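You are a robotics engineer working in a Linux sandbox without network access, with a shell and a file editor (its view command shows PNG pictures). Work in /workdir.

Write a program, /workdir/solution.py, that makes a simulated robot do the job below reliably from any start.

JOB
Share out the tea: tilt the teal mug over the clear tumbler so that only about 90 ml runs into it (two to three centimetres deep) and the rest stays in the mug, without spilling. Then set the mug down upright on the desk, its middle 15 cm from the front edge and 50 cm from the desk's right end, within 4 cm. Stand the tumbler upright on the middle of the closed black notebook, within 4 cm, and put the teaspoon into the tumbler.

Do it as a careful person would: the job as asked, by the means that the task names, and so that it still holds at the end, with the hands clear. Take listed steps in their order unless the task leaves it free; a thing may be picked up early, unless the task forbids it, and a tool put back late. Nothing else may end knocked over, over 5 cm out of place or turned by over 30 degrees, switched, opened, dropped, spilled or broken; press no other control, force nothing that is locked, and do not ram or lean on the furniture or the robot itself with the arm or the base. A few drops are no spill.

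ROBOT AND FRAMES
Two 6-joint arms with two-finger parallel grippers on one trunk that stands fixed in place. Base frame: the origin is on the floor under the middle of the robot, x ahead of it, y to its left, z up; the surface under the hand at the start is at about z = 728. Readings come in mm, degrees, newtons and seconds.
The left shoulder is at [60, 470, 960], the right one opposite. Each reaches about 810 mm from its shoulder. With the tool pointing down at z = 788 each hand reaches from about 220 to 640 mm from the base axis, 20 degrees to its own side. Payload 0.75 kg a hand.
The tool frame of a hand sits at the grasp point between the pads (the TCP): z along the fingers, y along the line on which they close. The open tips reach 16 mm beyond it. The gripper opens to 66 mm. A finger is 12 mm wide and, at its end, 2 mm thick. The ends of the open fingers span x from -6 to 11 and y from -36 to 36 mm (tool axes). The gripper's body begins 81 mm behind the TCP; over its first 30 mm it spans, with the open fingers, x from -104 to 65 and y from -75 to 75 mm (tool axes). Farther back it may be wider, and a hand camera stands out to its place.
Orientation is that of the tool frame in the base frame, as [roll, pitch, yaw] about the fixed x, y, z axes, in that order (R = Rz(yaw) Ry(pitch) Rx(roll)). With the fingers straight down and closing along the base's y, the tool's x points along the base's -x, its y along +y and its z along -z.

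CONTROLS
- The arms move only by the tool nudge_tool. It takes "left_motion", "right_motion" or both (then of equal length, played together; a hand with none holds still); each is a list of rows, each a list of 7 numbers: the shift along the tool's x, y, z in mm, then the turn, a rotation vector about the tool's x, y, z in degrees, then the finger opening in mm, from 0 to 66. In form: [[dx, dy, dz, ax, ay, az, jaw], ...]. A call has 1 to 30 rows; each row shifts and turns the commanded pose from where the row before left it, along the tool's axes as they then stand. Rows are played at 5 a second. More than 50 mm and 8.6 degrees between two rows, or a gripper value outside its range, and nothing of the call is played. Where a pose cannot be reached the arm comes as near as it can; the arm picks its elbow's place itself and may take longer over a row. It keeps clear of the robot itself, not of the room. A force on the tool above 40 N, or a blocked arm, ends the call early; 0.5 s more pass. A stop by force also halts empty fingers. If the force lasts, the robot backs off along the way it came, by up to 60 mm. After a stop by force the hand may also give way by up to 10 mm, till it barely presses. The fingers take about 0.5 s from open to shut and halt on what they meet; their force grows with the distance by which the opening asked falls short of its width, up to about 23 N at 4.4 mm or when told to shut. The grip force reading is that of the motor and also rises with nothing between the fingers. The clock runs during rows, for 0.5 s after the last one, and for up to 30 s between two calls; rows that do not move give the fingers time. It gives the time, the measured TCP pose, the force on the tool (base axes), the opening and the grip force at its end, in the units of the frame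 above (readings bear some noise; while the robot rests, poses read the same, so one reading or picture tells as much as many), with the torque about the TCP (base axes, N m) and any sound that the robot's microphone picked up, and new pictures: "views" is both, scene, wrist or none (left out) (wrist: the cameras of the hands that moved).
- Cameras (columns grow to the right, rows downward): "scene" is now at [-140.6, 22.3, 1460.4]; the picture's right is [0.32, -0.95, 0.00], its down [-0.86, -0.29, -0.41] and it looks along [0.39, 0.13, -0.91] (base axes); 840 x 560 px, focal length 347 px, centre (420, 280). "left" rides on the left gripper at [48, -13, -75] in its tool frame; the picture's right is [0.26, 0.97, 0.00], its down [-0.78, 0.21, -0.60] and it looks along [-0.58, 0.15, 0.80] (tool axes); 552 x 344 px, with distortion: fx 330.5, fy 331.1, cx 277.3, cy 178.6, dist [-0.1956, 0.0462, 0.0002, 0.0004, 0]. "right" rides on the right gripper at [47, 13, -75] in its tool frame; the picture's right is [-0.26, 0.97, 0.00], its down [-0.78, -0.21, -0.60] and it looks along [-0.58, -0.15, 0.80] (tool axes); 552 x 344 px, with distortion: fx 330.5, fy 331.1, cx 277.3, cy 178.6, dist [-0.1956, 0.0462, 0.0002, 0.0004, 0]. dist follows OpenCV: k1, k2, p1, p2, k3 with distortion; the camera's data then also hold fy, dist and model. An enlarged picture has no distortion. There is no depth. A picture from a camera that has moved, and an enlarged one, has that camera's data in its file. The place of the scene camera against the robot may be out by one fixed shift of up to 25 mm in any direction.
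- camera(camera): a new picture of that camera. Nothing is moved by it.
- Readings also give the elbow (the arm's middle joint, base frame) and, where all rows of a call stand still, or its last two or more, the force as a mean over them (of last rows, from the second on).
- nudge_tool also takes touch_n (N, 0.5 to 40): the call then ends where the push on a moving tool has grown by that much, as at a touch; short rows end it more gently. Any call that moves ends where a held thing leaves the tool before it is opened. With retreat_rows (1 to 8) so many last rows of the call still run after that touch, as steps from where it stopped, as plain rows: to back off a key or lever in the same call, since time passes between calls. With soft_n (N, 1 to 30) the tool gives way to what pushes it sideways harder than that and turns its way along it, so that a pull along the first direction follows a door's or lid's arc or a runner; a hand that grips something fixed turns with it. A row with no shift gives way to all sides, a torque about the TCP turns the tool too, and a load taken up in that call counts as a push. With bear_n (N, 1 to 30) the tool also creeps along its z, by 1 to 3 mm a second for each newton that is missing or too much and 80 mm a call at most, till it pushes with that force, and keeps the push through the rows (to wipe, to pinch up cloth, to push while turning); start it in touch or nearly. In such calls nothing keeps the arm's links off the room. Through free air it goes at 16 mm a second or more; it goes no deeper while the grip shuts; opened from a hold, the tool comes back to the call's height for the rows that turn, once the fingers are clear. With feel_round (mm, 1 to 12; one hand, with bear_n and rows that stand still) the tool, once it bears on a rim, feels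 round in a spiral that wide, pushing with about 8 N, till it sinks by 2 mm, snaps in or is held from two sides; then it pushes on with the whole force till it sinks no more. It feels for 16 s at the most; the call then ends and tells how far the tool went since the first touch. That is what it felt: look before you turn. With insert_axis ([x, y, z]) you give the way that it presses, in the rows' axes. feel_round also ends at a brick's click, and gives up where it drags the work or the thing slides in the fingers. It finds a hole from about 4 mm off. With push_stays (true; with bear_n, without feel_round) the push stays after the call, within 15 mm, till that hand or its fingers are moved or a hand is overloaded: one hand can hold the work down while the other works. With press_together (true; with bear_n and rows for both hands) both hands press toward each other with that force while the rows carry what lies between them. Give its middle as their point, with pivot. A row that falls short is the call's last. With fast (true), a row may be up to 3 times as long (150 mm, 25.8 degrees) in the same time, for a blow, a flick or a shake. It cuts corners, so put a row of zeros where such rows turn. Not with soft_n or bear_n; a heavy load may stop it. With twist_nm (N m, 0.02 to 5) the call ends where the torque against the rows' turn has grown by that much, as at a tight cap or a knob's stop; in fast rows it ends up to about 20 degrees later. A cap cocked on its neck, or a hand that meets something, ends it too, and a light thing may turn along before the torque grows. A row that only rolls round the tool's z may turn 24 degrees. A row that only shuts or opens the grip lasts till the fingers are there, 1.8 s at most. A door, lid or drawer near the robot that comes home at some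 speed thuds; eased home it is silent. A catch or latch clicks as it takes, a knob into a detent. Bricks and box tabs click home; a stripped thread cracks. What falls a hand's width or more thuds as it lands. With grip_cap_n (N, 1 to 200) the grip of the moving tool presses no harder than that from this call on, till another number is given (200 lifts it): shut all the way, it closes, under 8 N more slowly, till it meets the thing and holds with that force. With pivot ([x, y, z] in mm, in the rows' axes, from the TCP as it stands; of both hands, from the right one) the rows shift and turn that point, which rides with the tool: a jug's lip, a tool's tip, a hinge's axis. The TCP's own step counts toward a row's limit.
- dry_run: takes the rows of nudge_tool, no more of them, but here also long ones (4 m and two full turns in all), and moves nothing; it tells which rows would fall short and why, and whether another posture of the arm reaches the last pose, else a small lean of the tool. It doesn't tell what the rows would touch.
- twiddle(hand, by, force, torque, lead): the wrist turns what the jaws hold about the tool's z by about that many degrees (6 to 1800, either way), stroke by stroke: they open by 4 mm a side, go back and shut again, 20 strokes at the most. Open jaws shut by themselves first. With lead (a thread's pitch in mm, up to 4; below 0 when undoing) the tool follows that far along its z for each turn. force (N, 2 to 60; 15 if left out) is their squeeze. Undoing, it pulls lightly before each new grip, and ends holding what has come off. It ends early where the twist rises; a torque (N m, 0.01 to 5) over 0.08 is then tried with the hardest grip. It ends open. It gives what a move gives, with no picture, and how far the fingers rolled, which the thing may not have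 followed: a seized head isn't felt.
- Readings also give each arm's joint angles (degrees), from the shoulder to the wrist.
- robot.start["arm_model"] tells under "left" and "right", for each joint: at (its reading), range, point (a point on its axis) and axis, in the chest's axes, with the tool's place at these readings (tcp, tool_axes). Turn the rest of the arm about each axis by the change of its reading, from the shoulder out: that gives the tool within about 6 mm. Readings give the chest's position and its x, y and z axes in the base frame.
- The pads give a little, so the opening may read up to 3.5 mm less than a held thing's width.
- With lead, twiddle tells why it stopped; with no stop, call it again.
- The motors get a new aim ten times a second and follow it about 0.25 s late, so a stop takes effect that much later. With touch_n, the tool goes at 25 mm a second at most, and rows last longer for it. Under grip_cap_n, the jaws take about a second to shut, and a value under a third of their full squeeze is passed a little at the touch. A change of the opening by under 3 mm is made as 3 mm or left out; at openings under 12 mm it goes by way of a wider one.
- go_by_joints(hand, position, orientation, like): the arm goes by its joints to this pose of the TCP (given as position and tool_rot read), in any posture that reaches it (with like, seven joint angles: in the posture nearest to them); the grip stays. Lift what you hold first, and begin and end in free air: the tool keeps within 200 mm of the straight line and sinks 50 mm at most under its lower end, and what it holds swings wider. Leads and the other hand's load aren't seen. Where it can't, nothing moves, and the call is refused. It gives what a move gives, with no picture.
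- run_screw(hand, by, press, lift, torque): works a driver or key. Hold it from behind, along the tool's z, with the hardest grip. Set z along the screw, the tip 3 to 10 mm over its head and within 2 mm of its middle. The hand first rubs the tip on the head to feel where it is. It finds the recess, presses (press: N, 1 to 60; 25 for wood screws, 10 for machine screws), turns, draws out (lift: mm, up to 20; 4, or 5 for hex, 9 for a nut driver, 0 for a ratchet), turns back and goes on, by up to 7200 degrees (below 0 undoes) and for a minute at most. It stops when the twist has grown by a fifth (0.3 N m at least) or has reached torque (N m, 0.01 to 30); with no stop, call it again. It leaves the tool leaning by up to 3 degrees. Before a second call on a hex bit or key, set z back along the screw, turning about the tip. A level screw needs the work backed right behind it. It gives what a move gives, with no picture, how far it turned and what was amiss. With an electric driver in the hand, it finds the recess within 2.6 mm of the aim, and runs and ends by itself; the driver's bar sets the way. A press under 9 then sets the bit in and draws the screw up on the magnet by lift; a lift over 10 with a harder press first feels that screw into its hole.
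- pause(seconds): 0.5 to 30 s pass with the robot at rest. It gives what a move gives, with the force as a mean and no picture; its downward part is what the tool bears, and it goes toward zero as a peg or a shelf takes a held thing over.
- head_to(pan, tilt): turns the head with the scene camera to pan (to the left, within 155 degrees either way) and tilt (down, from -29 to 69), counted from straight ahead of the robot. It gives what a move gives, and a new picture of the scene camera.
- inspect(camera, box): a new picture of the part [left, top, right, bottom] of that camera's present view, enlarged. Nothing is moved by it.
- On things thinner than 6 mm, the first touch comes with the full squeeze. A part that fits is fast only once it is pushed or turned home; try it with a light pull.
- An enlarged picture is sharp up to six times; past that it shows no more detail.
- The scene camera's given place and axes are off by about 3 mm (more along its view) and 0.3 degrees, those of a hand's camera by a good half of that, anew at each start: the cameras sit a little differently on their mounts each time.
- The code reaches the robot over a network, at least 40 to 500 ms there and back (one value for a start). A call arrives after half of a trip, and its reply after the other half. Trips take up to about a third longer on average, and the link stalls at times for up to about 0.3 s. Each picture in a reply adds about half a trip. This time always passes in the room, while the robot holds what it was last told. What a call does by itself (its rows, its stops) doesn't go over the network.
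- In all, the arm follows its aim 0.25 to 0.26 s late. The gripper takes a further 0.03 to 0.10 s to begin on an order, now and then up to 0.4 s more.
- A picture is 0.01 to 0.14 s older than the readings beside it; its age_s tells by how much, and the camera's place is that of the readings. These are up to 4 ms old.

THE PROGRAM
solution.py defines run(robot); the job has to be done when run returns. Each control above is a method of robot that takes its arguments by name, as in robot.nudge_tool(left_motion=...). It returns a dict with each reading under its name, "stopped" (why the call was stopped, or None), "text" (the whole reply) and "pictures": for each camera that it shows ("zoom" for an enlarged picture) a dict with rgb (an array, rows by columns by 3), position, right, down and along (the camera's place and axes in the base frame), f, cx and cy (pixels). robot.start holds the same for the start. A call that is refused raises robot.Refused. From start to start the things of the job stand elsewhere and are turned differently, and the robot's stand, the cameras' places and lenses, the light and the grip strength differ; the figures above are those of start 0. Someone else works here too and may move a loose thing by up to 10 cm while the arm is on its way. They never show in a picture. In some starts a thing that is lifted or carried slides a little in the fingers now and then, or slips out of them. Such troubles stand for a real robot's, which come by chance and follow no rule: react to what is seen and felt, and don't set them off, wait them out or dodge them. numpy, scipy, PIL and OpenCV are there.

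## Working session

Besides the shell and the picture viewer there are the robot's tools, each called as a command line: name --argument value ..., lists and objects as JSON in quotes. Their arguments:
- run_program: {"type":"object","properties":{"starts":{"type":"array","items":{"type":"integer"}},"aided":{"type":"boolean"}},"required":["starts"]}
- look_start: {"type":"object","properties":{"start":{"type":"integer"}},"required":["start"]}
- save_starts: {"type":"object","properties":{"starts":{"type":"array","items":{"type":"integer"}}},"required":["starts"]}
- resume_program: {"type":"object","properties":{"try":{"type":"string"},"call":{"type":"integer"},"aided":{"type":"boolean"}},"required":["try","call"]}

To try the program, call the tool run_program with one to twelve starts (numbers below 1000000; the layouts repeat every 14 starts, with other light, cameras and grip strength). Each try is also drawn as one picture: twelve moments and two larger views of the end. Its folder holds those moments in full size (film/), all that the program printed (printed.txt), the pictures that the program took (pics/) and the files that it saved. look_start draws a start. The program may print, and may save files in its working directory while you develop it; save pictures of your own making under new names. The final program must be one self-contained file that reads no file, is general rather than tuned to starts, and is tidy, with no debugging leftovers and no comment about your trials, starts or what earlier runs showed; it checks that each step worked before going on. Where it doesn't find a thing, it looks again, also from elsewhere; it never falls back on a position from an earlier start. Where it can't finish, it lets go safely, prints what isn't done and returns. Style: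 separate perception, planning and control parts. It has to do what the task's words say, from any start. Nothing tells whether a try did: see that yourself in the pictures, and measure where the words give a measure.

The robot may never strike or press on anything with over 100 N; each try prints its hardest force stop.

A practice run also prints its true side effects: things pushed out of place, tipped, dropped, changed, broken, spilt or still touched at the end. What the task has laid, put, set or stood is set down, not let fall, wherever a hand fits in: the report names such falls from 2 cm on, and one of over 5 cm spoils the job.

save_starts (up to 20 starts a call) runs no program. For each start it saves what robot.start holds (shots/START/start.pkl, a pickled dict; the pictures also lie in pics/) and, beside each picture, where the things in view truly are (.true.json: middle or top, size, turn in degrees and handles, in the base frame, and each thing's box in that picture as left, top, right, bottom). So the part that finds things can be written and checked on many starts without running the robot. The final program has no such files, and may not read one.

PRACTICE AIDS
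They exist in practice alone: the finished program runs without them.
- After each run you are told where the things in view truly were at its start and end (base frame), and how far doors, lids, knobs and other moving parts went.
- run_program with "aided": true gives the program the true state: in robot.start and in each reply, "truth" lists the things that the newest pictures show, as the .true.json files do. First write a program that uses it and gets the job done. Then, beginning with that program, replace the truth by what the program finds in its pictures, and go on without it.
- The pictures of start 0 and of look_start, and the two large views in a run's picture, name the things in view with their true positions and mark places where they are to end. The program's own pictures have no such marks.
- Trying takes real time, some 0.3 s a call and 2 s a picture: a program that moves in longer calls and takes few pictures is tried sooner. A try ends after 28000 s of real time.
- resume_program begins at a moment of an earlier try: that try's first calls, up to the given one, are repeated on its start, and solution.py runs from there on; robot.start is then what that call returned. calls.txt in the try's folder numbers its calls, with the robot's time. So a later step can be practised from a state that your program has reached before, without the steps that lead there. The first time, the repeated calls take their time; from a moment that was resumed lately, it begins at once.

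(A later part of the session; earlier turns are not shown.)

```bash
cd /workdir/dev; cat src/d_plan.py
```

```text
# ======================================================================================
# Planning: the arms' kinematics and free room
# ======================================================================================

SHOULDERS = {"left": np.array([60.0, 470.0, 960.0]), "right": np.array([60.0, -470.0, 960.0])}
UPPER_ARM, FOREARM, WRIST_TO_TCP, ELBOW_SET = 305.9, 300.0, 200.0, 11.3
JOINT_LOW = np.array([-170.0, -100.0, 18.0, -172.0, -102.0, -172.0])
JOINT_HIGH = np.array([170.0, 67.0, 165.0, 172.0, 122.0, 172.0])
STRETCHED = 48.0  # with the elbow straighter than this, the joints' friction alone reads as a force that stops the arm
HAND_BODY = np.array([*product((-104, -60, -20, 20, 65), (-75, -25, 25, 75), (-81, -111)),
                      *product((-45, 45), (-45, 45), (-160, -220))], float)
FINGER = np.array([[0, 0, 16], [12, 0, 16], [5, 50, -20], [0, 110, -10], [-8, 0, -65], [-8, 70, -65]], float)
FINGERS = np.array([*product([0], (-22, 22), (16, -20)), *product((-15, 15), (-40, 40), [-55])], float)
SHUT_FINGERS = np.array([*product((-4, 9), (-6, 6), [16]), *product((-22, 28), (-45, 45), [-81])], float)
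HOVER = 85.0  # a hand comes down to a thing from at least this far above
FREE_DEPTH = 420.0  # the monitor and the speakers stand farther from the desk's front edge


def about_z(degrees):
    c, s = np.cos(np.radians(degrees)), np.sin(np.radians(degrees))
    return np.array([[c, -s, 0], [s, c, 0], [0, 0, 1]])


def about_y(degrees):
    c, s = np.cos(np.radians(degrees)), np.sin(np.radians(degrees))
    return np.array([[c, 0, s], [0, 1, 0], [-s, 0, c]])


def compose(a, b):
    return Pose(a.position + a.axes @ b.position, a.axes @ b.axes)


def invert(pose):
    return Pose(-pose.axes.T @ pose.position, pose.axes.T)


def moved(pose, shift):
    return Pose(pose.position + shift, pose.axes)


def angle_between(a, b):
    return np.linalg.norm(turn_vector(b.axes @ a.axes.T))


def inland(front, points):
    """How far points lie behind the desk's front edge."""
    return (front.point - points) @ heading(front.outward)


def nearest_side(place):
    return min(SHOULDERS, key=lambda side: gap(place, SHOULDERS[side]))


def wrist_of(tool):
    return tool.position - WRIST_TO_TCP * tool.axes[:, 2]


def tool_pose(side, joints):
    base = about_z(joints[0])
    upper, fore = base @ about_y(joints[1] + ELBOW_SET), base @ about_y(joints[1] + joints[2])
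    axes = fore @ about_z(joints[3]) @ about_y(joints[4]) @ about_z(joints[5])
    return Pose(SHOULDERS[side] + UPPER_ARM * upper[:, 2] + FOREARM * fore[:, 2] + WRIST_TO_TCP * axes[:, 2], axes)


def joints_for(side, tool, near=(0, 0, 0, 0, 90, 0)):
    """The posture for a tool pose that is nearest to another, or None where there is none."""
    wrist = wrist_of(tool) - SHOULDERS[side]
    span = np.linalg.norm(wrist)
    bend = (span ** 2 - UPPER_ARM ** 2 - FOREARM ** 2) / (2 * UPPER_ARM * FOREARM)
    if abs(bend) >= 1:
        return None
    raised = np.arccos((UPPER_ARM ** 2 + span ** 2 - FOREARM ** 2) / (2 * UPPER_ARM * span))
    shoulder, elbow = np.degrees([np.arccos(wrist[2] / span) - raised, np.arccos(bend)])
    arm = [bearing(wrist), shoulder - ELBOW_SET, elbow + ELBOW_SET]
    m = (about_z(arm[0]) @ about_y(arm[1] + arm[2])).T @ tool.axes
    roll, pitch, spin = bearing(m[:, 2]), tilt_of(m[:, 2]), bearing(m[2] * [-1, 1, 1])
    joints = min(np.r_[arm, roll, pitch, spin], np.r_[arm, wrap(roll + 180), -pitch, wrap(spin + 180)],
                 key=lambda q: abs(wrap(q[3] - near[3])) + abs(q[4] - near[4]))
    return joints if (joints > JOINT_LOW).all() and (joints < JOINT_HIGH).all() else None


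def strain(joints):
    """Grows from 0 as a posture nears a joint's end, the straight wrist or the stretched elbow."""
    room = np.minimum(joints - JOINT_LOW, JOINT_HIGH - joints) / [20, 10, 15, 20, 15, 15]
    stretch = max(STRETCHED + 20 - joints[2], 0) / 20
    return float((np.maximum(1 - np.r_[room, abs(joints[4]) / 25], 0) ** 2).sum() + stretch ** 2)


class Room:
    """What a hand has to keep clear of: the desk, the platform, the desk's back and the vessels."""

    def __init__(self, front=None, vessels=()):
        self.front = front
        self.posts = [(vessel.rim, MUG_RADIUS) for vessel in vessels]
        self.posts += [(v.rim + (HANDLE_REACH - 16) * heading(v.handle) - 8 * UP, 16.0)
                       for v in vessels if v.handle is not None]

    def distance(self, points):
        """The least distance from these points to anything but the desk's top."""
        x, y, z = points.T
        distances = [np.max([x - PLATFORM_FRONT, np.abs(y) - PLATFORM_SIDE, z - PLATFORM_TOP], 0)]
        distances += [np.maximum(np.hypot(x - top[0], y - top[1]) - radius, z - top[2]) for top, radius in self.posts]
        if self.front is not None:
            distances.append(FREE_DEPTH - inland(self.front, points))
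        return float(np.min(distances))

    def clearance(self, tool, fingers=True):
        body = tool.position + HAND_BODY @ tool.axes.T
        tips = tool.position + FINGERS @ tool.axes.T
        headroom = body[:, 2].min() - DESK - NOTEBOOK_THICKNESS
        return min(self.distance(np.vstack([body, tips]) if fingers else body), headroom)

    def crowding(self, tool, fingers=True):
        """Grows from 0 as the hand comes near something; endless where it would touch."""
        clearance = self.clearance(tool, fingers)
        return np.inf if clearance < 2 else max(1 - clearance / 35, 0) ** 2


def track(side, tools, joints):
    """The postures that follow these tool poses on from a posture, or None."""
    path = [joints]
    for tool in tools:
        joints = joints_for(side, tool, joints)
        if joints is None or np.abs(joints - path[-1]).max() > 40:
            return None
        path.append(joints)


def straight(side, joints, target):
    start = tool_pose(side, joints)
    shift, twist = target.position - start.position, turn_vector(target.axes @ start.axes.T)
    tools = (Pose(start.position + t * shift, turn(t * twist) @ start.axes) for t in np.linspace(0, 1, 13)[1:])
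    return track(side, tools, joints)


def swing(side, joints, target, room):
    """A way from posture to posture for the empty hand, arched as high as it needs to be."""
    t = np.linspace(0, 1, 25)[:, None]
    paths = [joints + t * (target - joints) - arch * np.sin(np.pi * t) * [0, 1, 0, 0, 0, 0] for arch in (0, 6, 12, 20)]
    clearances = [min(room.clearance(tool_pose(side, q)) for q in path[1:-1]) for path in paths]
    return paths[int(np.argmax(np.minimum(clearances, 35)))]


def carry(side, joints, grip, target):
    """A way on which a held thing turns about the vertical and tilts as little and as late as it can."""
    start = compose(tool_pose(side, joints), invert(grip))
    first, last = bearing(start.axes[:, 0]), bearing(target.axes[:, 0])
    leaning = about_z(-first) @ start.axes
    tilting = turn_vector(about_z(-last) @ target.axes @ leaning.T)
    spin = wrap(last - first)
    lateness = (2, 1, 0.6) if tilt_of(target.axes[:, 2]) > tilt_of(start.axes[:, 2]) else (0.6, 1, 2)
    for angle, power in product((spin, spin - np.copysign(360, spin)), lateness):
        poses = (Pose(start.position + t * (target.position - start.position),
                      about_z(first + t * angle) @ turn(t ** power * tilting) @ leaning)
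                 for t in np.linspace(0, 1, 31)[1:])
        path = track(side, (compose(pose, grip) for pose in poses), joints)
        if path is not None and max(map(strain, path)) < max(strain(path[0]), strain(path[-1])) + 0.5:
            return path
    return None


def cheapest(options):
    """The feasible ones of (cost, choice) pairs, the cheapest first."""
    return sorted((option for option in options if np.isfinite(option[0])), key=lambda option: option[0])


def posture_cost(side, tool, room, rise, fingers=True):
    """How awkward it is to come down to a tool pose, and to leave it again by a rise."""
    high, low = joints_for(side, moved(tool, max(rise, HOVER) * UP)), joints_for(side, tool)
    if high is None or low is None or np.abs(high - low).max() > 60:
        return np.inf
    return max(strain(high), strain(low)) + room.crowding(tool, fingers)


# ======================================================================================
# Planning: grips, the pour and the places
# ======================================================================================
# A vessel's frame lies at the middle of its rim, with z along its axis and x toward the
# fingers. The spoon's frame lies under its middle, with x toward the bowl. A grip is the
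# tool's pose in the frame of what it holds.

Grasp = namedtuple("Grasp", "side frame grip")
WIDE_OPEN, RIM_OPENING, SPOON_OPENING = 66.0, 40.0, 32.0
DEEPEST_BITE, CARRY_GAP = 46.0, 30.0
SPOON_BITE, SPOON_NECK = -35.0, 10.0
POUR_REACH = 600.0
MUG_RISE, TUMBLER_RISE, SPOON_RISE = TUMBLER_HEIGHT + CARRY_GAP, 56.0, 110.0


def upright(position, facing):
    return Pose(np.asarray(position, float), about_z(facing))


def lifted(grasp, rise):
    """The posture with the thing grasped and raised."""
    return joints_for(grasp.side, moved(compose(grasp.frame, grasp.grip), rise * UP))


def dry_bite(freeboard):
    """How deep the finger tips go into a vessel and stay out of its tea."""
    return min(freeboard - 7, DEEPEST_BITE)


def rim_grip(bite, lean, flip):
    """One finger inside the wall and one outside, the hand leaning along the rim, the wedge of the pad centred."""
    axes = about_z(90 * flip - 180) @ about_y(180 + lean)
    depth = bite - max(abs(lean) - FINGER_TAPER, 0) / 2
    edges = np.r_[0, depth * np.tan(np.radians([lean - FINGER_TAPER, lean + FINGER_TAPER]))]
    tip = np.array([MUG_RADIUS - 2, flip * (edges.min() + edges.max()) / 2, -depth])
    return Pose(tip - axes @ [FINGER_MIDDLE, 0, FINGER_TIP], axes)


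def grip_of(vessel, tool):
    """The grip with which a tool at this pose holds this vessel."""
    closing = tool.axes[:, 1] * np.sign(tool.axes[:, 1] @ (tool.position - vessel.rim))
    across = unit(np.cross(vessel.axis, closing))
    return compose(invert(Pose(vessel.rim, np.stack([np.cross(across, vessel.axis), across, vessel.axis], 1))), tool)


def rim_grasps(vessel, bite, room, rise):
    """The ways to take a vessel by its rim, the easiest first. Fingers that lean beyond their taper twist it askew."""
    beside_handle = np.array([-110, -90, -70, 70, 90, 110])
    facings = np.arange(0, 360, 15) if vessel.handle is None else vessel.handle + beside_handle
    options = []
    for side, flip, lean, facing in product(SHOULDERS, (1, -1), (0, -12, 12, -24, 24), facings):
        grasp = Grasp(side, upright(vessel.rim, facing), rim_grip(bite, lean, flip))
        in_view = flip == (1 if side == "right" else -1)
        cost = posture_cost(side, compose(grasp.frame, grasp.grip), room, rise)
        cost += (lean / (48 if lean > 0 else 36)) ** 2 + 2.5 * (abs(lean) > FINGER_TAPER) + 0.05 * (not in_view)
        options.append((cost, grasp))
    return cheapest(options)


def set_down_way(side, joints, grip, spots, room, rise):
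    """Cost, frame and way for setting a held thing down at one of some frames, coming from a rise above."""
    start = bearing(compose(tool_pose(side, joints), invert(grip)).axes[:, 0])
    options = cheapest((cost + posture_cost(side, compose(frame, grip), room, rise)
                        + 0.1 * abs(wrap(bearing(frame.axes[:, 0]) - start)) / 90, frame) for cost, frame in spots)
    for cost, frame in options[:6]:
        way = carry(side, joints, grip, moved(frame, rise * UP))
        if way is not None and straight(side, way[-1], compose(frame, grip)) is not None:
            return cost, frame, way
    return None


def mug_spots(goal, handle_offset, room):
    """Frames that put the mug, handle included, on its goal or as near to it as there is room."""
    shifts = [np.zeros(3), *(length * heading(way) for length in (20, 60) for way in range(0, 360, 45))]
    spots = []
    for facing, shift in product(np.arange(0, 360, 20), shifts):
        handle = heading(facing + handle_offset)
        rim = at_height(goal, DESK + MUG_HEIGHT) - (HANDLE_REACH - MUG_RADIUS) / 4 * handle + shift
        outline = np.vstack([circle(rim, UP, MUG_RADIUS, 12)[0], rim + HANDLE_REACH * handle]) - 50 * UP
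        free = room.distance(outline)
        if free > 10:
            spots.append((np.linalg.norm(shift) / 20 + max(1 - free / 50, 0), upright(rim, facing)))
    return sorted(spots, key=lambda spot: spot[0])[:40]


def any_facing(places):
    return [(cost, upright(place, facing)) for cost, place in places for facing in range(0, 360, 15)]


def relay_place(notebook, front):
    """Where the tumbler stands firm within reach of both hands: well on the notebook, or well off it on the desk."""
    places = np.array([*product(range(250, 460, 10), range(-120, 121, 10), [DESK])])
    along, across, _ = np.abs((places - notebook.centre) @ about_z(notebook.yaw)).T
    beside = np.maximum(along - NOTEBOOK_LENGTH / 2, across - NOTEBOOK_WIDTH / 2)
    margin = np.maximum(-beside - 4, np.minimum(beside, inland(front, places)) - 20) - TUMBLER_FOOT
    reach = np.max([np.linalg.norm((places - shoulder)[:, :2], axis=1) for shoulder in SHOULDERS.values()], 0)
    best = np.where(margin > 0, reach - 2 * np.minimum(margin, 12), np.inf).argmin()
    return places[best] + (TUMBLER_HEIGHT + NOTEBOOK_THICKNESS * (beside[best] < 0)) * UP


def tumbler_spots(tumbler, notebook, front):
    """Frames that put the tumbler on the notebook's middle or, if one hand cannot, where the other takes it on."""
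    middle, relay = notebook.centre + TUMBLER_HEIGHT * UP, relay_place(notebook, front)
    nearer = [(0.4, middle + 12 * heading(bearing(shoulder - middle))) for shoulder in SHOULDERS.values()]
    return any_facing([(0.0, middle), *nearer] + [(1.0, relay)] * (gap(relay, tumbler.rim) > 40))


def free_frames(near, length, radius, clutter, front):
    """Frames around a place in which a thing of this length and radius has the bare desk to itself."""
    tree, steps = KDTree(clutter[:, :2]), range(-175, 176, 25)
    for x, y, facing in product(steps, steps, range(0, 360, 30)):
        spine = near + [x, y, 0] + np.linspace(-length / 2, length / 2, 5)[:, None] * heading(facing)
        if min(tree.query(spine[:, :2])[0].min(), inland(front, spine).min() - 20) > radius:
            yield upright(spine[2], facing)


def pour_spots(tumbler, mug, goal, clutter, front):
    """Frames near the tumbler where it is easy to pour into, and clear of the mug and its goal."""
    def cost(place):
        far = max(gap(place, SHOULDERS[nearest_side(goal)]) - POUR_REACH + 70, 0)
        cramped = max(140 - min(gap(place, mug.rim), gap(place, goal)), 0)
        return (far + cramped) / 20 + gap(place, tumbler.rim) / 200

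    frames = free_frames(tumbler.rim, 0, TUMBLER_RADIUS + 5, clutter, front)
    return cheapest((cost(frame.position), frame) for frame in frames)[:120]


def transfer_grasps(grasps, spots, room, rise):
    """Those of some (cost, grasp) pairs with which the hand also gets to one of some frames, the best first."""
    places, plans = {}, []
    for cost, grasp in grasps:
        kind = (grasp.side, *(part.round(2).tobytes() for part in grasp.grip))
        if kind not in places:
            places[kind] = min((extra + posture_cost(grasp.side, compose(frame, grasp.grip), room, rise)
                                for extra, frame in spots), default=np.inf)
        plans.append((cost + places[kind], grasp))
    return [grasp for _, grasp in cheapest(plans)[:10]
            if set_down_way(grasp.side, lifted(grasp, rise), grasp.grip, spots, room, rise)]


def mug_holds(tilt):
    """How much tea stays in the mug at a tilt."""
    x = (np.arange(100) + 0.5) / 50 * MUG_BORE - MUG_BORE
    depth = np.maximum(MUG_DEPTH - (MUG_BORE - x) * np.tan(np.radians(tilt)), 0)
    return float((2 * np.sqrt(MUG_BORE ** 2 - x ** 2) * depth).mean() * 2 * MUG_BORE / 1000)


def tilt_holding(volume):
    tilts = np.arange(89.0, 9.0, -1.0)
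    return float(np.interp(volume, [mug_holds(tilt) for tilt in tilts], tilts))


def pour_frame(tumbler, facing, tilt, rise=0.0):
    """The mug's frame with its lip over the tumbler and its side just clear of the glass."""
    height = max(35 / np.tan(np.radians(tilt)) + 13, 24) + rise
    axes = about_z(facing) @ about_y(-tilt)
    return Pose(tumbler.rim + 4 * heading(facing) + height * UP + MUG_RADIUS * axes[:, 0], axes)


def ready_frame(tumbler, facing, tilt):
    """Like pour_frame, but with all of the mug above the glass."""
    frame = pour_frame(tumbler, facing, tilt)
    lowest = frame.position - MUG_RADIUS * frame.axes[:, 0] - MUG_HEIGHT * frame.axes[:, 2]
    return moved(frame, (tumbler.rim[2] + CARRY_GAP - lowest[2]) * UP)


def pour_tilts(start, end):
    """The tilt row by row: briskly past the first drops, a short hold, and quickly back."""
    forth = np.linspace(start, end, int(np.ceil((end - start) / 2.3)) + 1)[1:]
    return np.r_[forth, [end] * 5, np.linspace(end, start - 4, 7)[1:]]


def pour_way(side, joints, grip, tumbler, tilt, room, eye):
    """The side from which the held mug best pours, seen side-on from the eye, and the way there."""
    if gap(tumbler.rim, SHOULDERS[side]) > POUR_REACH:
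        return None
    sight = bearing(tumbler.rim - eye)
    options = []
    for facing in np.arange(0, 360, 10):
        frames = [ready_frame(tumbler, facing, tilt)]
        frames += [pour_frame(tumbler, facing, steeper) for steeper in np.linspace(tilt + 8, 92, 12)]
        tools = [compose(frame, grip) for frame in frames]
        first = joints_for(side, tools[0])
        path = None if first is None else track(side, tools, first)
        if path is not None:
            hurry = np.abs(np.diff(path[2:], axis=0)).max() / 20
            end_on = np.cos(np.radians(facing - sight)) ** 2
            cost = max(map(strain, path)) + max(map(room.crowding, tools)) + hurry + end_on
            options.append((cost, (facing, frames[0], first)))
    for cost, (facing, frame, first) in cheapest(options)[:4]:
        way = carry(side, joints, grip, frame)
        if way is not None and np.abs(way[-1] - first).max() < 1:
            return cost, facing, way
    return None


def pour_grasps(mug, bite, tumbler, goal, tilt, room, eye):
    """The grasps with which one hand takes the mug, pours from it and reaches its goal, the best first."""
    side, options = nearest_side(goal), []
    for cost, grasp in [option for option in rim_grasps(mug, bite, room, MUG_RISE) if option[1].side == side][:36]:
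        way = pour_way(side, lifted(grasp, MUG_RISE), grasp.grip, tumbler, tilt, room, eye)
        if way:
            options.append((cost + way[0], grasp))
    return [grasp for _, grasp in cheapest(options)]


def spoon_grip(lean, bite=SPOON_BITE, roll=0):
    """The open finger tips on the desk at either edge of the handle, pointing toward the bowl by a lean."""
    axes = turn([roll, 0, 0]) @ about_y(180 - lean)
    corner = FINGER_WIDTH * max(np.sin(np.radians(lean)), 0) + SPOON_OPENING / 2 * np.sin(np.radians(abs(roll)))
    return Pose(np.array([bite, 0, corner]) - FINGER_TIP * axes[:, 2], axes)


def handle_grasps(spoon, room, any_way=False):
    """The ways to take the spoon by its handle's end or, if any way will do, also by its neck; the easiest first."""
    leans = (20, 10, 0, -10, -20, -25, -30)
    grips = [(lean, SPOON_BITE, 0) for lean in leans]
    grips += [*product((30, *leans, -35), [SPOON_NECK], (0, -10, 10, -20, 20))] * any_way
    options = []
    for side, (lean, bite, roll), askew in product(SHOULDERS, grips, (0, -7, 7, -14, 14)):
        grasp = Grasp(side, upright(spoon.centre, spoon.yaw + askew), spoon_grip(lean, bite, roll))
        cost = posture_cost(side, compose(grasp.frame, grasp.grip), room, SPOON_RISE)
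        options.append((cost + abs(10 - lean) / 100 + (askew / 10) ** 2 + abs(roll) / 40, grasp))
    return cheapest(options)


def spoon_spots(spoon, tumbler, clutter, room):
    """Frames near the spoon from which the hand on the tumbler's side takes it with ease."""
    def cost(frame):
        tools = (compose(frame, spoon_grip(lean)) for lean in (10, -20))
        ease = min(posture_cost(nearest_side(tumbler.rim), tool, room, SPOON_RISE) for tool in tools)
        return 2 * ease + gap(frame.position, spoon.centre) / 200

    return cheapest((cost(frame), frame) for frame in free_frames(spoon.centre, SPOON_LENGTH, 18, clutter, room.front))


def spoon_frame(tumbler, facing, slope):
    """The spoon's frame where it stands in the tumbler, the bowl's tip just above the floor."""
    axes = about_z(facing) @ about_y(slope)
    above_floor = np.interp(slope, [54, 60], [11, 3])
    tip = tumbler.rim + (above_floor - TUMBLER_DEPTH) * UP + 0.55 * (90 - slope) * heading(facing)
    return Pose(tip - axes @ [SPOON_LENGTH / 2, 0, 8], axes)


def spoon_entry(tumbler, facing, slope):
    """The spoon's frame with the bowl's tip above the middle of the tumbler."""
    axes = spoon_frame(tumbler, facing, slope).axes
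    return Pose(tumbler.rim + CARRY_GAP * UP - axes @ [SPOON_LENGTH / 2 - 8, 0, 8], axes)


def rise_over_rim(tool, tumbler):
    """How much higher a hand has to stay so that its fingers, which widen toward it, pass well over the rim."""
    x, y, z = ((circle(tumbler.rim, UP, TUMBLER_RADIUS)[0] - tool.position) @ tool.axes).T
    needed = FINGER_WIDTH / 2 + (FINGER_TIP - z) * np.tan(np.radians(FINGER_TAPER)) + 6
    return float((needed - np.abs(x - FINGER_MIDDLE))[(np.abs(y) < 20) & (z < FINGER_TIP)].max(initial=0))


def sight_gap(eye, point, tool):
    """How far the line of sight to a point passes beside a hand's shut fingers and its body."""
    gaps = []
    for part in (SHUT_FINGERS, HAND_BODY):
        local = (tool.position + part @ tool.axes.T - eye) @ turn_onto(UP, unit(point - eye))
        outline = cv2.convexHull(np.float32(local[:, :2] / local[:, 2:] * np.linalg.norm(point - eye)))
        gaps.append(-cv2.pointPolygonTest(outline, (0, 0), True))
    return min(gaps)


def spoon_way(side, joints, grip, tumbler, room, eye):
    """Cost, facing, slope and way for bringing the held spoon over the tumbler, in sight of the eye."""
    options = []
    for facing, slope in product(np.arange(0, 360, 15), (54, 60, 68, 76)):
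        entry = spoon_entry(tumbler, facing, slope)
        high, low = compose(entry, grip), compose(spoon_frame(tumbler, facing, slope), grip)
        first = joints_for(side, high)
        path = None if first is None else straight(side, first, low)
        if path is not None:
            hiding = max((32 - sight_gap(eye, entry.position + entry.axes @ BOWL, high)) / 10, 0) ** 2
            cost = max(map(strain, path)) + room.crowding(low, False) + hiding + (76 - slope) / 80
            options.append((cost + rise_over_rim(low, tumbler) / 12, (facing, slope)))
    for cost, (facing, slope) in cheapest(options)[:12]:
        way = carry(side, joints, grip, spoon_entry(tumbler, facing, slope))
        if way is not None and straight(side, way[-1], compose(spoon_frame(tumbler, facing, slope), grip)) is not None:
            return cost, facing, slope, way
    return None


def spoon_grasps(spoon, tumbler, room, eye):
    """The grasps with which one hand takes the spoon and stands it in the tumbler, the best first."""
    options = []
    for cost, grasp in handle_grasps(spoon, room)[:12]:
        way = spoon_way(grasp.side, lifted(grasp, SPOON_RISE), grasp.grip, tumbler, room, eye)
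        if way:
            options.append((cost + way[0], grasp))
    return [grasp for _, grasp in cheapest(options)]


def looking_tool(side, camera, facing, room):
    """A posture with the fingers down and the hand's camera near a place, looking about this way."""
    tools = (Pose(camera - 75 * UP + 48 * heading(way), about_z(way) @ about_y(180))
             for way in facing + np.array([0, -20, 20, -40, 40]))
    postures = (joints_for(side, tool) for tool in tools if room.clearance(tool) > 20)
    return next((joints for joints in postures if joints is not None and strain(joints) < 0.5), None)
```

```bash
cd /workdir/dev; cat src/f_job.py
```

```text
# ======================================================================================
# Control: the job
# ======================================================================================

# What a hand holds, how it was taken, how it now sits in the fingers, and how far
# the arm's readings put it from where the head saw it.
Load = namedtuple("Load", "arm thing grasp grip drift")
RIMS = {"mug": white_rim, "tumbler": glass_rim}
PARKED = np.array([12.0, -23.0, 115.0, 0.0, 88.0, 0.0])
SEARCH_PLACES = np.array([[400, -170, DESK], [430, 270, DESK], [300, -520, DESK], [620, 50, DESK]])
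SEARCH_AREA = (460, 620)
FRONT_BEVEL, END_BEVEL = 13.0, 7.0  # how far the desk's edges reach beyond where its top is seen to end
EMPTY_TOUCH, LADEN_TOUCH = 10.0, 6.5  # upward forces beyond what friction gives a sinking hand, in newtons
CARRY_HEIGHTS = {"mug": 230.0, "tumbler": 160.0, "teaspoon": 200.0}
MOST_MISHAPS, MOST_SLIDE = 14, 14.0
CLINGING = 4.0  # tea above the lip that the first, short pour leaves in the mug


class Job:
    def __init__(self, robot):
        self.arms = {side: Arm(robot, side) for side in SHOULDERS}
        self.head = Head(robot)
        self.front = self.goal = self.mug = self.tumbler = self.notebook = self.load = None
        self.in_mug, self.in_tumbler = None, 0.0
        self.glimpse = self.without_spoon = None
        self.tries = Counter()

    # ---- looking

    def room(self, without=None):
        return Room(self.front, [v for v in (self.mug, self.tumbler) if v is not None and v is not without])

    def views(self, places, by_head):
        """Pictures of these places: from the head, then from a hand if the hands are free."""
        for place in places if by_head else ():
            yield self.head.zoom(place, 700), place
        for place in places if self.load is None else ():
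            arm = self.arms[nearest_side(place)]
            facing = bearing(place - SHOULDERS[arm.side])
            posture = looking_tool(arm.side, at_height(place - 170 * heading(facing), DESK + 360), facing, self.room())
            if posture is not None:
                arm.opening = WIDE_OPEN
                arm.go(posture, self.room())
                view = arm.look()
                arm.go(PARKED, self.room())
                yield view, place

    def seek(self, name, finder, first=None, by_head=True):
        places = [*([] if first is None else [at_height(first, DESK)]), *SEARCH_PLACES]
        finds = (finder(*sight) for sight in self.views(places, by_head))
        return required(first_of(finds), f"the {name} is not to be found")

    def locate_mug(self):
        def finder(view, _):
            for place in teal_blobs(view)[:3]:
                mug = find_mug(self.head.zoom(at_height(place, DESK + 50)), place)
                if mug:
                    return mug

        self.mug = self.seek("mug", finder, self.mug and self.mug.rim)

    def locate_tumbler(self):
        def finder(view, place):
            teas = sorted(tea_blobs(view), key=lambda tea: gap(tea, place))[:3] if self.in_tumbler else []
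            by_tea = first_of(self.see_tumbler(at_height(tea, DESK + TUMBLER_HEIGHT)) for tea in teas)
            by_rim = None if by_tea else find_tumbler(view, place, SEARCH_AREA, self.in_tumbler)
            return by_tea or (by_rim and self.see_tumbler(by_rim.rim))

        last = self.tumbler and self.tumbler.rim
        seen = (self.tumbler and self.see_tumbler(last)) or self.see_tumbler_on_notebook()
        self.tumbler = seen or self.seek("tumbler", finder, last)

    def see_tumbler(self, near, least=0.4):
        """The tumbler if it stands near a place, on the notebook or on the desk."""
        on_notebook = self.notebook and gap(near, self.notebook.centre) < 100 and self.see_tumbler_on_notebook()
        return on_notebook or find_tumbler(self.head.zoom(near - 25 * UP), near, (70, 70), self.in_tumbler, least)

    def see_tumbler_on_notebook(self):
        return self.notebook and find_tumbler_on(self.head.zoom(self.notebook.centre + 50 * UP), self.notebook)

    def locate_notebook(self):
        self.notebook = self.seek("notebook", lambda view, place: find_notebook(view, place, SEARCH_AREA),
                                  self.notebook.centre if self.notebook else SEARCH_PLACES[:2].mean(0))

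    def locate_spoon(self):
        """The teaspoon about where a hand has glimpsed it, or else by a search; every third one leaves the head out."""
        glimpse, self.glimpse = self.glimpse, None
        if glimpse:
            return search_spoon(self.head.zoom(glimpse.centre, 700), glimpse.centre, (280, 280)) or glimpse
        self.tries["search"] += 1
        return self.seek("teaspoon", lambda view, place: search_spoon(view, place, SEARCH_AREA), SEARCH_PLACES[1],
                         by_head=self.tries["search"] % 3 > 0)

    def locate_goal(self):
        """The mug's goal, from the desk's right end (by the head) and its front edge (by a hand)."""
        self.locate_mug()
        along = wood_grain(self.head.zoom(self.mug.rim, 700), self.mug.rim)
        stretch = self.mug.rim + 600 * heading(along) + 150 * heading(along + 90)
        ends = (find_edge(self.head.turn(pan, 52), self.mug.rim, stretch, (1000, 700), along, 60)
                for pan in (-45, -25, -60))
        end = first_of(ends)
        self.head.turn()
        end = required(end, "the desk's right end is not to be found")
        front = required(first_of(self.front_edges(end.outward - 90)), "the desk's front edge is not to be found")
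        self.front = Edge(front.point + FRONT_BEVEL * heading(front.outward), end.outward - 90)
        normals = heading(np.array([self.front.outward, end.outward]))
        offsets = [self.front.point @ normals[0] - MUG_FROM_FRONT, end.point @ normals[1] + END_BEVEL - MUG_FROM_END]
        self.goal = at_height(np.linalg.solve(normals[:, :2], offsets), DESK)

    def front_edges(self, outward):
        """What the right hand sees of the front edge, with the mug as its landmark, from place after place."""
        arm = self.arms["right"]
        arm.opening = WIDE_OPEN
        for back, left, height in ((70, 0, 300), (50, 70, 330), (100, -40, 280)):
            camera = at_height(self.mug.rim + about_z(outward) @ [-back, -left, 0], DESK + height)
            posture = looking_tool(arm.side, camera, outward, self.room())
            if posture is None:
                continue
            arm.go(posture, self.room())
            view = arm.look()
            mug = find_mug(self.head.zoom(self.mug.rim - 45 * UP), self.mug.rim)
            seen = mug and find_rim(view, mug, white_rim, 30)
            if seen:
                aim_by_landmark(view, wrist_of(arm.tool), seen.rim, mug.rim)
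                view.blocked |= mug_silhouette(view, mug.rim)
                yield find_edge(view, mug.rim, mug.rim + 230 * heading(outward), (400, 400), outward, 0)

    # ---- taking and leaving things

    def park(self):
        for arm in self.arms.values():
            if np.abs(arm.joints - PARKED).max() > 5:
                if arm.tool.position[2] < DESK + 170:
                    arm.rise(DESK + 190 - arm.tool.position[2])
                arm.go(PARKED, self.room())

    def choose(self, thing, grasps):
        """The best grasp; after every two tries at a thing, the next one."""
        if not grasps:
            raise Mishap(f"no hand can move the {thing} as it needs to")
        self.tries[thing] += 1
        return grasps[(self.tries[thing] - 1) // 2 % len(grasps)]

    def take_vessel(self, thing, vessel, grasps, rise):
        """Comes down over the rim under the hand's camera, grips the wall and lifts."""
        grasp = self.choose(thing, grasps)
        arm = self.arms[grasp.side]
        tool = compose(grasp.frame, grasp.grip)
        bite = FINGER_TIP - grasp.grip.position[2]
        arm.opening = RIM_OPENING
        arm.go(joints_for(arm.side, moved(tool, HOVER * UP)), self.room())
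        seen = vessel
        for height, reach in ((bite + 8, 20), (bite - 24, 10), (0, 0)):
            seen = find_rim(arm.look(), seen, RIMS[thing], reach)
            if seen is None or np.linalg.norm(seen.rim - vessel.rim) > 35:
                raise Mishap("the rim is not where it was")
            arm.reach(moved(tool, seen.rim - vessel.rim + height * UP), pace=10)
        if arm.tool.position[2] > (tool.position + seen.rim - vessel.rim)[2] + 6:
            raise Mishap("the fingers do not get down over the rim")
        arm.set_fingers(0.0)
        if not arm.holds or arm.width > 12:
            raise Mishap(f"the fingers closed to {arm.width:.0f} mm on the rim")
        self.load = Load(arm, thing, grasp, grasp.grip, seen.rim - vessel.rim)
        arm.reach(moved(arm.tool, rise * UP), pace=9, within=12)
        self.check_load()
        self.check_bite(self.load.grip)

    def take_tumbler(self, spots):
        bite, room = dry_bite(TUMBLER_DEPTH - self.in_tumbler / TUMBLER_SECTION), self.room(self.tumbler)
        grasps = transfer_grasps(rim_grasps(self.tumbler, bite, room, TUMBLER_RISE), spots, room, TUMBLER_RISE)
        self.take_vessel("tumbler", self.tumbler, grasps, TUMBLER_RISE + NOTEBOOK_THICKNESS)

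    def take_spoon(self, spoon, grasps):
        """Comes down over the handle under the hand's camera, feels for the desk, grips and lifts."""
        grasp = self.choose("teaspoon", grasps)
        arm = self.arms[grasp.side]
        askew = bearing(grasp.frame.axes[:, 0]) - spoon.yaw
        arm.opening = WIDE_OPEN
        tool = compose(grasp.frame, grasp.grip)
        arm.go(joints_for(arm.side, moved(tool, tool.axes @ [25, 0, -70])), self.room())
        seen = spoon
        for height, opening in ((30, 50.0), (11, SPOON_OPENING)):
            view, last = arm.look(), seen
            seen = find_spoon(view, last.centre, (60, 60), last.yaw + np.arange(-12, 13, 3))
            if seen is None:
                self.glimpse = search_spoon(view, last.centre, (240, 240))
                raise Mishap("the teaspoon is not where it was")
            arm.opening, tool = opening, compose(upright(seen.centre, seen.yaw + askew), grasp.grip)
            arm.reach(moved(tool, height * UP), pace=10)
        self.feel_desk(arm, tool)
        arm.set_fingers(0.0, pressing=True)
        if not arm.holds or arm.width > SPOON_WIDTH + 1.5:
            raise Mishap(f"the fingers closed to {arm.width:.0f} mm on the teaspoon")
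        self.load = Load(arm, "teaspoon", grasp, grasp.grip, seen.centre - spoon.centre)
        arm.rise(SPOON_RISE)
        self.check_load()

    def feel_desk(self, arm, tool):
        """Brings the finger tips down to the desk's top. At its edge they may meet the bevel, or nothing at all."""
        at_edge = inland(self.front, tool.position) < FRONT_BEVEL + 0.8 * SPOON_OPENING
        if not arm.touch_down(14 if at_edge else 25, EMPTY_TOUCH, relief=1.5 * at_edge):
            arm.reach(tool, pace=5, within=1.5)

    def see_grip(self):
        """How the held mug sits in the fingers now."""
        arm = self.load.arm
        frame = compose(arm.tool, invert(self.load.grasp.grip))
        seen = find_gripped_mug(arm.look(), Vessel(frame.position, frame.axes[:, 2]), arm.tool)
        return grip_of(seen, arm.tool) if seen else self.load.grip

    def check_load(self):
        """Makes sure that the thing is still held, and notes how the mug sits in the fingers."""
        if not self.load.arm.holds:
            raise Mishap("what the hand held has slipped out")
        if self.load.thing == "mug":
            self.load = self.load._replace(grip=self.see_grip())

    def sight_mug(self):
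        """Corrects the held mug's grip and drift by what the head sees; tells whether it saw the mug."""
        arm, frame = self.load.arm, self.held_frame()
        guess = Vessel(frame.position - self.load.drift, frame.axes[:, 2])
        view = self.head.zoom(guess.rim - 45 * guess.axis)
        view.block_black()
        seen = find_held_mug(view, guess)
        if seen is None:
            return False
        twist = turn_onto(guess.axis, seen.axis)
        pivot = (wrist_of(arm.tool) + arm.tool.position) / 2
        frame = Pose(pivot + twist @ (frame.position - pivot), twist @ frame.axes)
        self.load = self.load._replace(grip=compose(invert(frame), arm.tool), drift=frame.position - seen.rim)
        return True

    def held_frame(self):
        """The load's frame by the arm's readings."""
        return compose(self.load.arm.tool, invert(self.load.grip))

    def tool_for(self, frame):
        """The tool pose that brings the load to a frame."""
        return moved(compose(frame, self.load.grip), self.load.drift)

    def stand(self, frame):
        """Lowers the load onto a frame. The clear tumbler may have slid unseen, so its last way is felt for longer."""
        height = DEEPEST_BITE if self.load.thing == "tumbler" else 15
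        self.load.arm.reach(moved(self.tool_for(frame), height * UP), pace=10, within=4)
        self.lower(height + 30)

    def lower(self, most):
        """Goes down until the load bears, lets go and rises."""
        arm = self.load.arm
        touch, opening = (LADEN_TOUCH, RIM_OPENING) if self.load.thing in RIMS else (EMPTY_TOUCH, SPOON_OPENING)
        if not arm.touch_down(most, touch):
            raise Mishap(f"the {self.load.thing} met nothing where it should have")
        arm.set_fingers(opening)
        self.load = None
        arm.rise(HOVER)

    def carry_over(self, spots, room, rise):
        """Brings the load above the best of some frames, and gives that frame."""
        arm = self.load.arm
        plan = set_down_way(arm.side, arm.joints, self.load.grip, spots, room, rise)
        _, frame, way = required(plan, f"the {self.load.thing}'s place is out of reach")
        arm.move(way, pace=21)
        self.check_load()
        return frame

    def stand_mug(self, place):
        room = self.room(self.mug)
        handle_offset = self.mug.handle - bearing(self.load.grasp.frame.axes[:, 0])
        frame = self.carry_over(mug_spots(place, handle_offset, room), room, MUG_RISE)
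        self.load.arm.reach(moved(self.tool_for(frame), 45 * UP), within=8)
        self.check_load()
        self.sight_mug()
        self.stand(frame)
        self.mug = Vessel(frame.position, UP, bearing(frame.axes[:, 0]) + handle_offset)

    def put_back(self):
        """Returns what a hand holds to where it was taken from."""
        self.check_load()
        arm, thing, origin = self.load.arm, self.load.thing, self.load.grasp.frame
        place = self.held_frame().position - self.load.drift
        if gap(place, origin.position) < 25:
            return self.stand(origin)
        with suppress(Mishap):
            arm.rise(max(DESK + CARRY_HEIGHTS[thing] - place[2], 1))
        if thing == "mug":
            self.stand_mug(origin.position)
        elif thing == "tumbler":
            self.stand(self.carry_over(any_facing([(0.0, origin.position)]), self.room(self.tumbler), TUMBLER_RISE))
        else:
            self.stand(self.carry_over([(0.0, origin)], self.room(), SPOON_RISE))

    def recover(self):
        """Leaves the hands empty, open and out of the way."""
        if self.load and self.load.arm.holds:
            self.put_back()
        self.load = None
        for arm in self.arms.values():
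            if arm.opening < SPOON_OPENING:
                arm.set_fingers(SPOON_OPENING)
        self.park()

    def give_up(self):
        """Ends with empty hands: what cannot be put back is lowered where it is."""
        with suppress(Mishap):
            self.recover()
        if self.load:
            with suppress(Mishap):
                self.lower(250)

    # ---- the steps

    def survey(self):
        self.head.turn()
        self.locate_goal()

    def share_tea(self):
        """Pours the tumbler's share and stands the mug on its goal."""
        self.locate_mug()
        self.locate_tumbler()
        if gap(self.tumbler.rim, SHOULDERS[nearest_side(self.goal)]) > POUR_REACH:
            return self.fetch_tumbler()
        if not self.in_tumbler:
            view = self.head.zoom(self.mug.rim - 45 * UP)
            self.in_mug = required(tea_in_mug(view, self.mug), "the tea in the mug is not to be seen")
        grasps = pour_grasps(self.mug, self.mug_bite(), self.tumbler, self.goal, self.ready_tilt(),
                             self.room(self.mug), self.head.position)
        self.take_vessel("mug", self.mug, grasps, MUG_RISE)
        for _ in range(3):
            if not self.tea_is_shared():
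                self.pour()
        self.stand_mug(self.goal)

    def fetch_tumbler(self):
        """Stands the tumbler within reach of the hand that pours."""
        clutter = find_clutter(self.head.zoom(self.tumbler.rim, 700), self.tumbler.rim)
        spots = pour_spots(self.tumbler, self.mug, self.goal, clutter, self.front)
        self.take_tumbler(spots)
        frame = self.carry_over(spots, self.room(self.tumbler), TUMBLER_RISE)
        self.stand(frame)
        self.tumbler = Vessel(frame.position)

    def mug_bite(self):
        return dry_bite(MUG_DEPTH - self.in_mug / MUG_SECTION)

    def ready_tilt(self):
        return min(tilt_holding(self.in_mug) - 20, 45)

    def pour(self):
        """Brings the mug's lip over the tumbler, tilts it as far as the rest allows, and measures the share."""
        arm, total = self.load.arm, self.in_mug + self.in_tumbler
        ready, start = self.ready_tilt(), tilt_holding(self.in_mug) - 9
        facing = self.bring_mug_over(ready)
        for rise in (15, 0, 0, 0, 0):
            if not self.sight_mug() or np.linalg.norm(self.load.drift) > 32:
                raise Mishap("the mug is not to be seen where the hand should have it")
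            target = moved(self.tool_for(pour_frame(self.tumbler, facing, start)), rise * UP)
            if not rise and np.linalg.norm(target.position - arm.tool.position) < 3:
                break
            arm.reach(target, pace=8, within=2)
        self.check_tumbler()
        self.check_bite(self.see_grip())
        end = min(tilt_holding(total - SHARE - (0 if self.in_tumbler else CLINGING)), 88)
        tools = [self.tool_for(pour_frame(self.tumbler, facing, tilt)) for tilt in pour_tilts(start, end)]
        postures = required(track(arm.side, tools, arm.joints), "there is no way to pour")[1:]
        self.in_mug, self.in_tumbler = total - SHARE, SHARE
        with suppress(Stall):
            arm.follow(postures)
        arm.reach(self.tool_for(ready_frame(self.tumbler, facing, ready)), pace=10, within=10)
        self.check_load()
        self.in_tumbler = tea_in_tumbler(self.head.zoom(self.tumbler.rim - 25 * UP), self.tumbler) or SHARE
        self.in_mug = total - self.in_tumbler
        print(f"The tumbler holds {self.in_tumbler:.0f} ml.")

    def bring_mug_over(self, tilt):
        """Carries the mug over the tumbler, following it if it is moved; gives the side that it pours from."""
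        arm = self.load.arm
        for _ in range(3):
            tumbler, room = self.tumbler, self.room(self.mug)
            plan = pour_way(arm.side, arm.joints, self.load.grip, tumbler, tilt, room, self.head.position)
            _, facing, way = required(plan, "there is no way to pour")
            arm.move(way, pace=22)
            self.check_load()
            self.check_bite(self.load.grip)
            self.locate_tumbler()
            if gap(self.tumbler.rim, tumbler.rim) < 15:
                return facing
        raise Mishap("the tumbler does not stay in its place")

    def move_mug(self):
        self.locate_tumbler()
        room = self.room(self.mug)
        grasps = rim_grasps(self.mug, self.mug_bite(), room, MUG_RISE)
        grasps = transfer_grasps(grasps, mug_spots(self.goal, 90, room), room, MUG_RISE)
        self.take_vessel("mug", self.mug, grasps, MUG_RISE)
        self.stand_mug(self.goal)

    def move_tumbler(self):
        """Stands the tumbler on the notebook, following that if it is moved, or on the way there."""
        room = self.room(self.tumbler)
        self.take_tumbler(tumbler_spots(self.tumbler, self.notebook, self.front))
        for _ in range(3):
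            last = self.notebook
            frame = self.carry_over(tumbler_spots(self.tumbler, last, self.front), room, TUMBLER_RISE)
            self.notebook = find_notebook(self.head.zoom(last.centre, 700), last.centre, (240, 240), least=0.52) or last
            if gap(self.notebook.centre, last.centre) < 15:
                break
        self.stand(frame)
        self.tumbler = Vessel(frame.position)

    def fetch_spoon(self, spoon):
        """Lays the teaspoon where a hand can take it by its handle's end."""
        clutter, room = find_clutter(self.head.zoom(spoon.centre, 700), spoon.centre), self.room()
        spots = spoon_spots(spoon, self.tumbler, clutter, room)
        self.take_spoon(spoon, transfer_grasps(handle_grasps(spoon, room, any_way=True), spots, room, SPOON_RISE))
        self.stand(self.carry_over(spots, room, SPOON_RISE))

    def put_spoon(self):
        spoon, tumbler, room = self.locate_spoon(), self.tumbler, self.room()
        grasps = spoon_grasps(spoon, tumbler, room, self.head.position)
        if not grasps:
            return self.fetch_spoon(spoon)
        before = self.head.zoom(tumbler.rim)
        self.take_spoon(spoon, grasps)
        arm, self.without_spoon = self.load.arm, (before, tumbler)
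        plan = spoon_way(arm.side, arm.joints, self.load.grip, tumbler, room, self.head.position)
        _, facing, slope, way = required(plan, "the tumbler is out of reach")
        arm.move(way, pace=25)
        self.check_load()
        self.check_tumbler()
        shift = find_held_spoon(self.head.zoom(tumbler.rim), before, self.held_frame(), arm.width < SPOON_WIDTH / 2)
        shift = required(shift, "the teaspoon is not to be seen in the hand")
        high, low = (compose(frame(tumbler, facing, slope), self.load.grip) for frame in (spoon_entry, spoon_frame))
        arm.reach(moved(high, -shift), pace=8)
        arm.reach(moved(low, rise_over_rim(low, tumbler) * UP - shift), pace=8)
        arm.set_fingers(SPOON_OPENING)
        self.load = None
        arm.reach(moved(arm.tool, 20 * UP - 50 * arm.tool.axes[:, 2]), within=10)

    # ---- checks

    def check_bite(self, grip):
        if grip.position[2] > self.load.grasp.grip.position[2] + MOST_SLIDE:
            raise Mishap("the rim has slid too far in the fingers")

    def check_tumbler(self):
        """Makes sure that the tumbler, partly hidden by what hangs over it, is still in its place."""
        seen = self.see_tumbler(self.tumbler.rim, least=0.3)
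        if seen is None or gap(seen.rim, self.tumbler.rim) > 8:
            raise Mishap("the tumbler is not where it was")

    def tea_is_shared(self):
        return self.in_tumbler > SHARE - 13

    def mug_is_placed(self):
        """Whether the mug is on its goal, or as near as the tumbler lets it come."""
        self.locate_mug()
        middle = self.mug.rim + (HANDLE_REACH - MUG_RADIUS) / 4 * heading(self.mug.handle)
        return gap(middle, self.goal) < (20 if gap(self.tumbler.rim, self.goal) > 130 else 90)

    def tumbler_is_placed(self):
        self.locate_notebook()
        self.locate_tumbler()
        return gap(self.tumbler.rim, self.notebook.centre) < 27

    def spoon_is_placed(self):
        if self.without_spoon is None:
            return False
        return spoon_shows_in(self.head.zoom(self.tumbler.rim), self.tumbler, *self.without_spoon)


def run(robot):
    job = Job(robot)
    steps = [("finding the mug's place", lambda: job.goal is not None, job.survey),
             ("sharing the tea", job.tea_is_shared, job.share_tea),
             ("setting down the mug", job.mug_is_placed, job.move_mug),
             ("standing the tumbler on the notebook", job.tumbler_is_placed, job.move_tumbler),
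             ("putting the teaspoon into the tumbler", job.spoon_is_placed, job.put_spoon)]
    reached = 0
    for _ in range(len(steps) + MOST_MISHAPS):
        try:
            job.recover()
            for reached, (_, is_done, step) in enumerate(steps):
                if not is_done():
                    step()
                    break
            else:
                print("The job is done.")
                return
        except (Mishap, robot.Refused) as mishap:
            print(f"While {steps[reached][0]}: {mishap}.")
    job.give_up()
    print("Not done:", ", ".join(name for name, _, _ in steps[reached:]))
```

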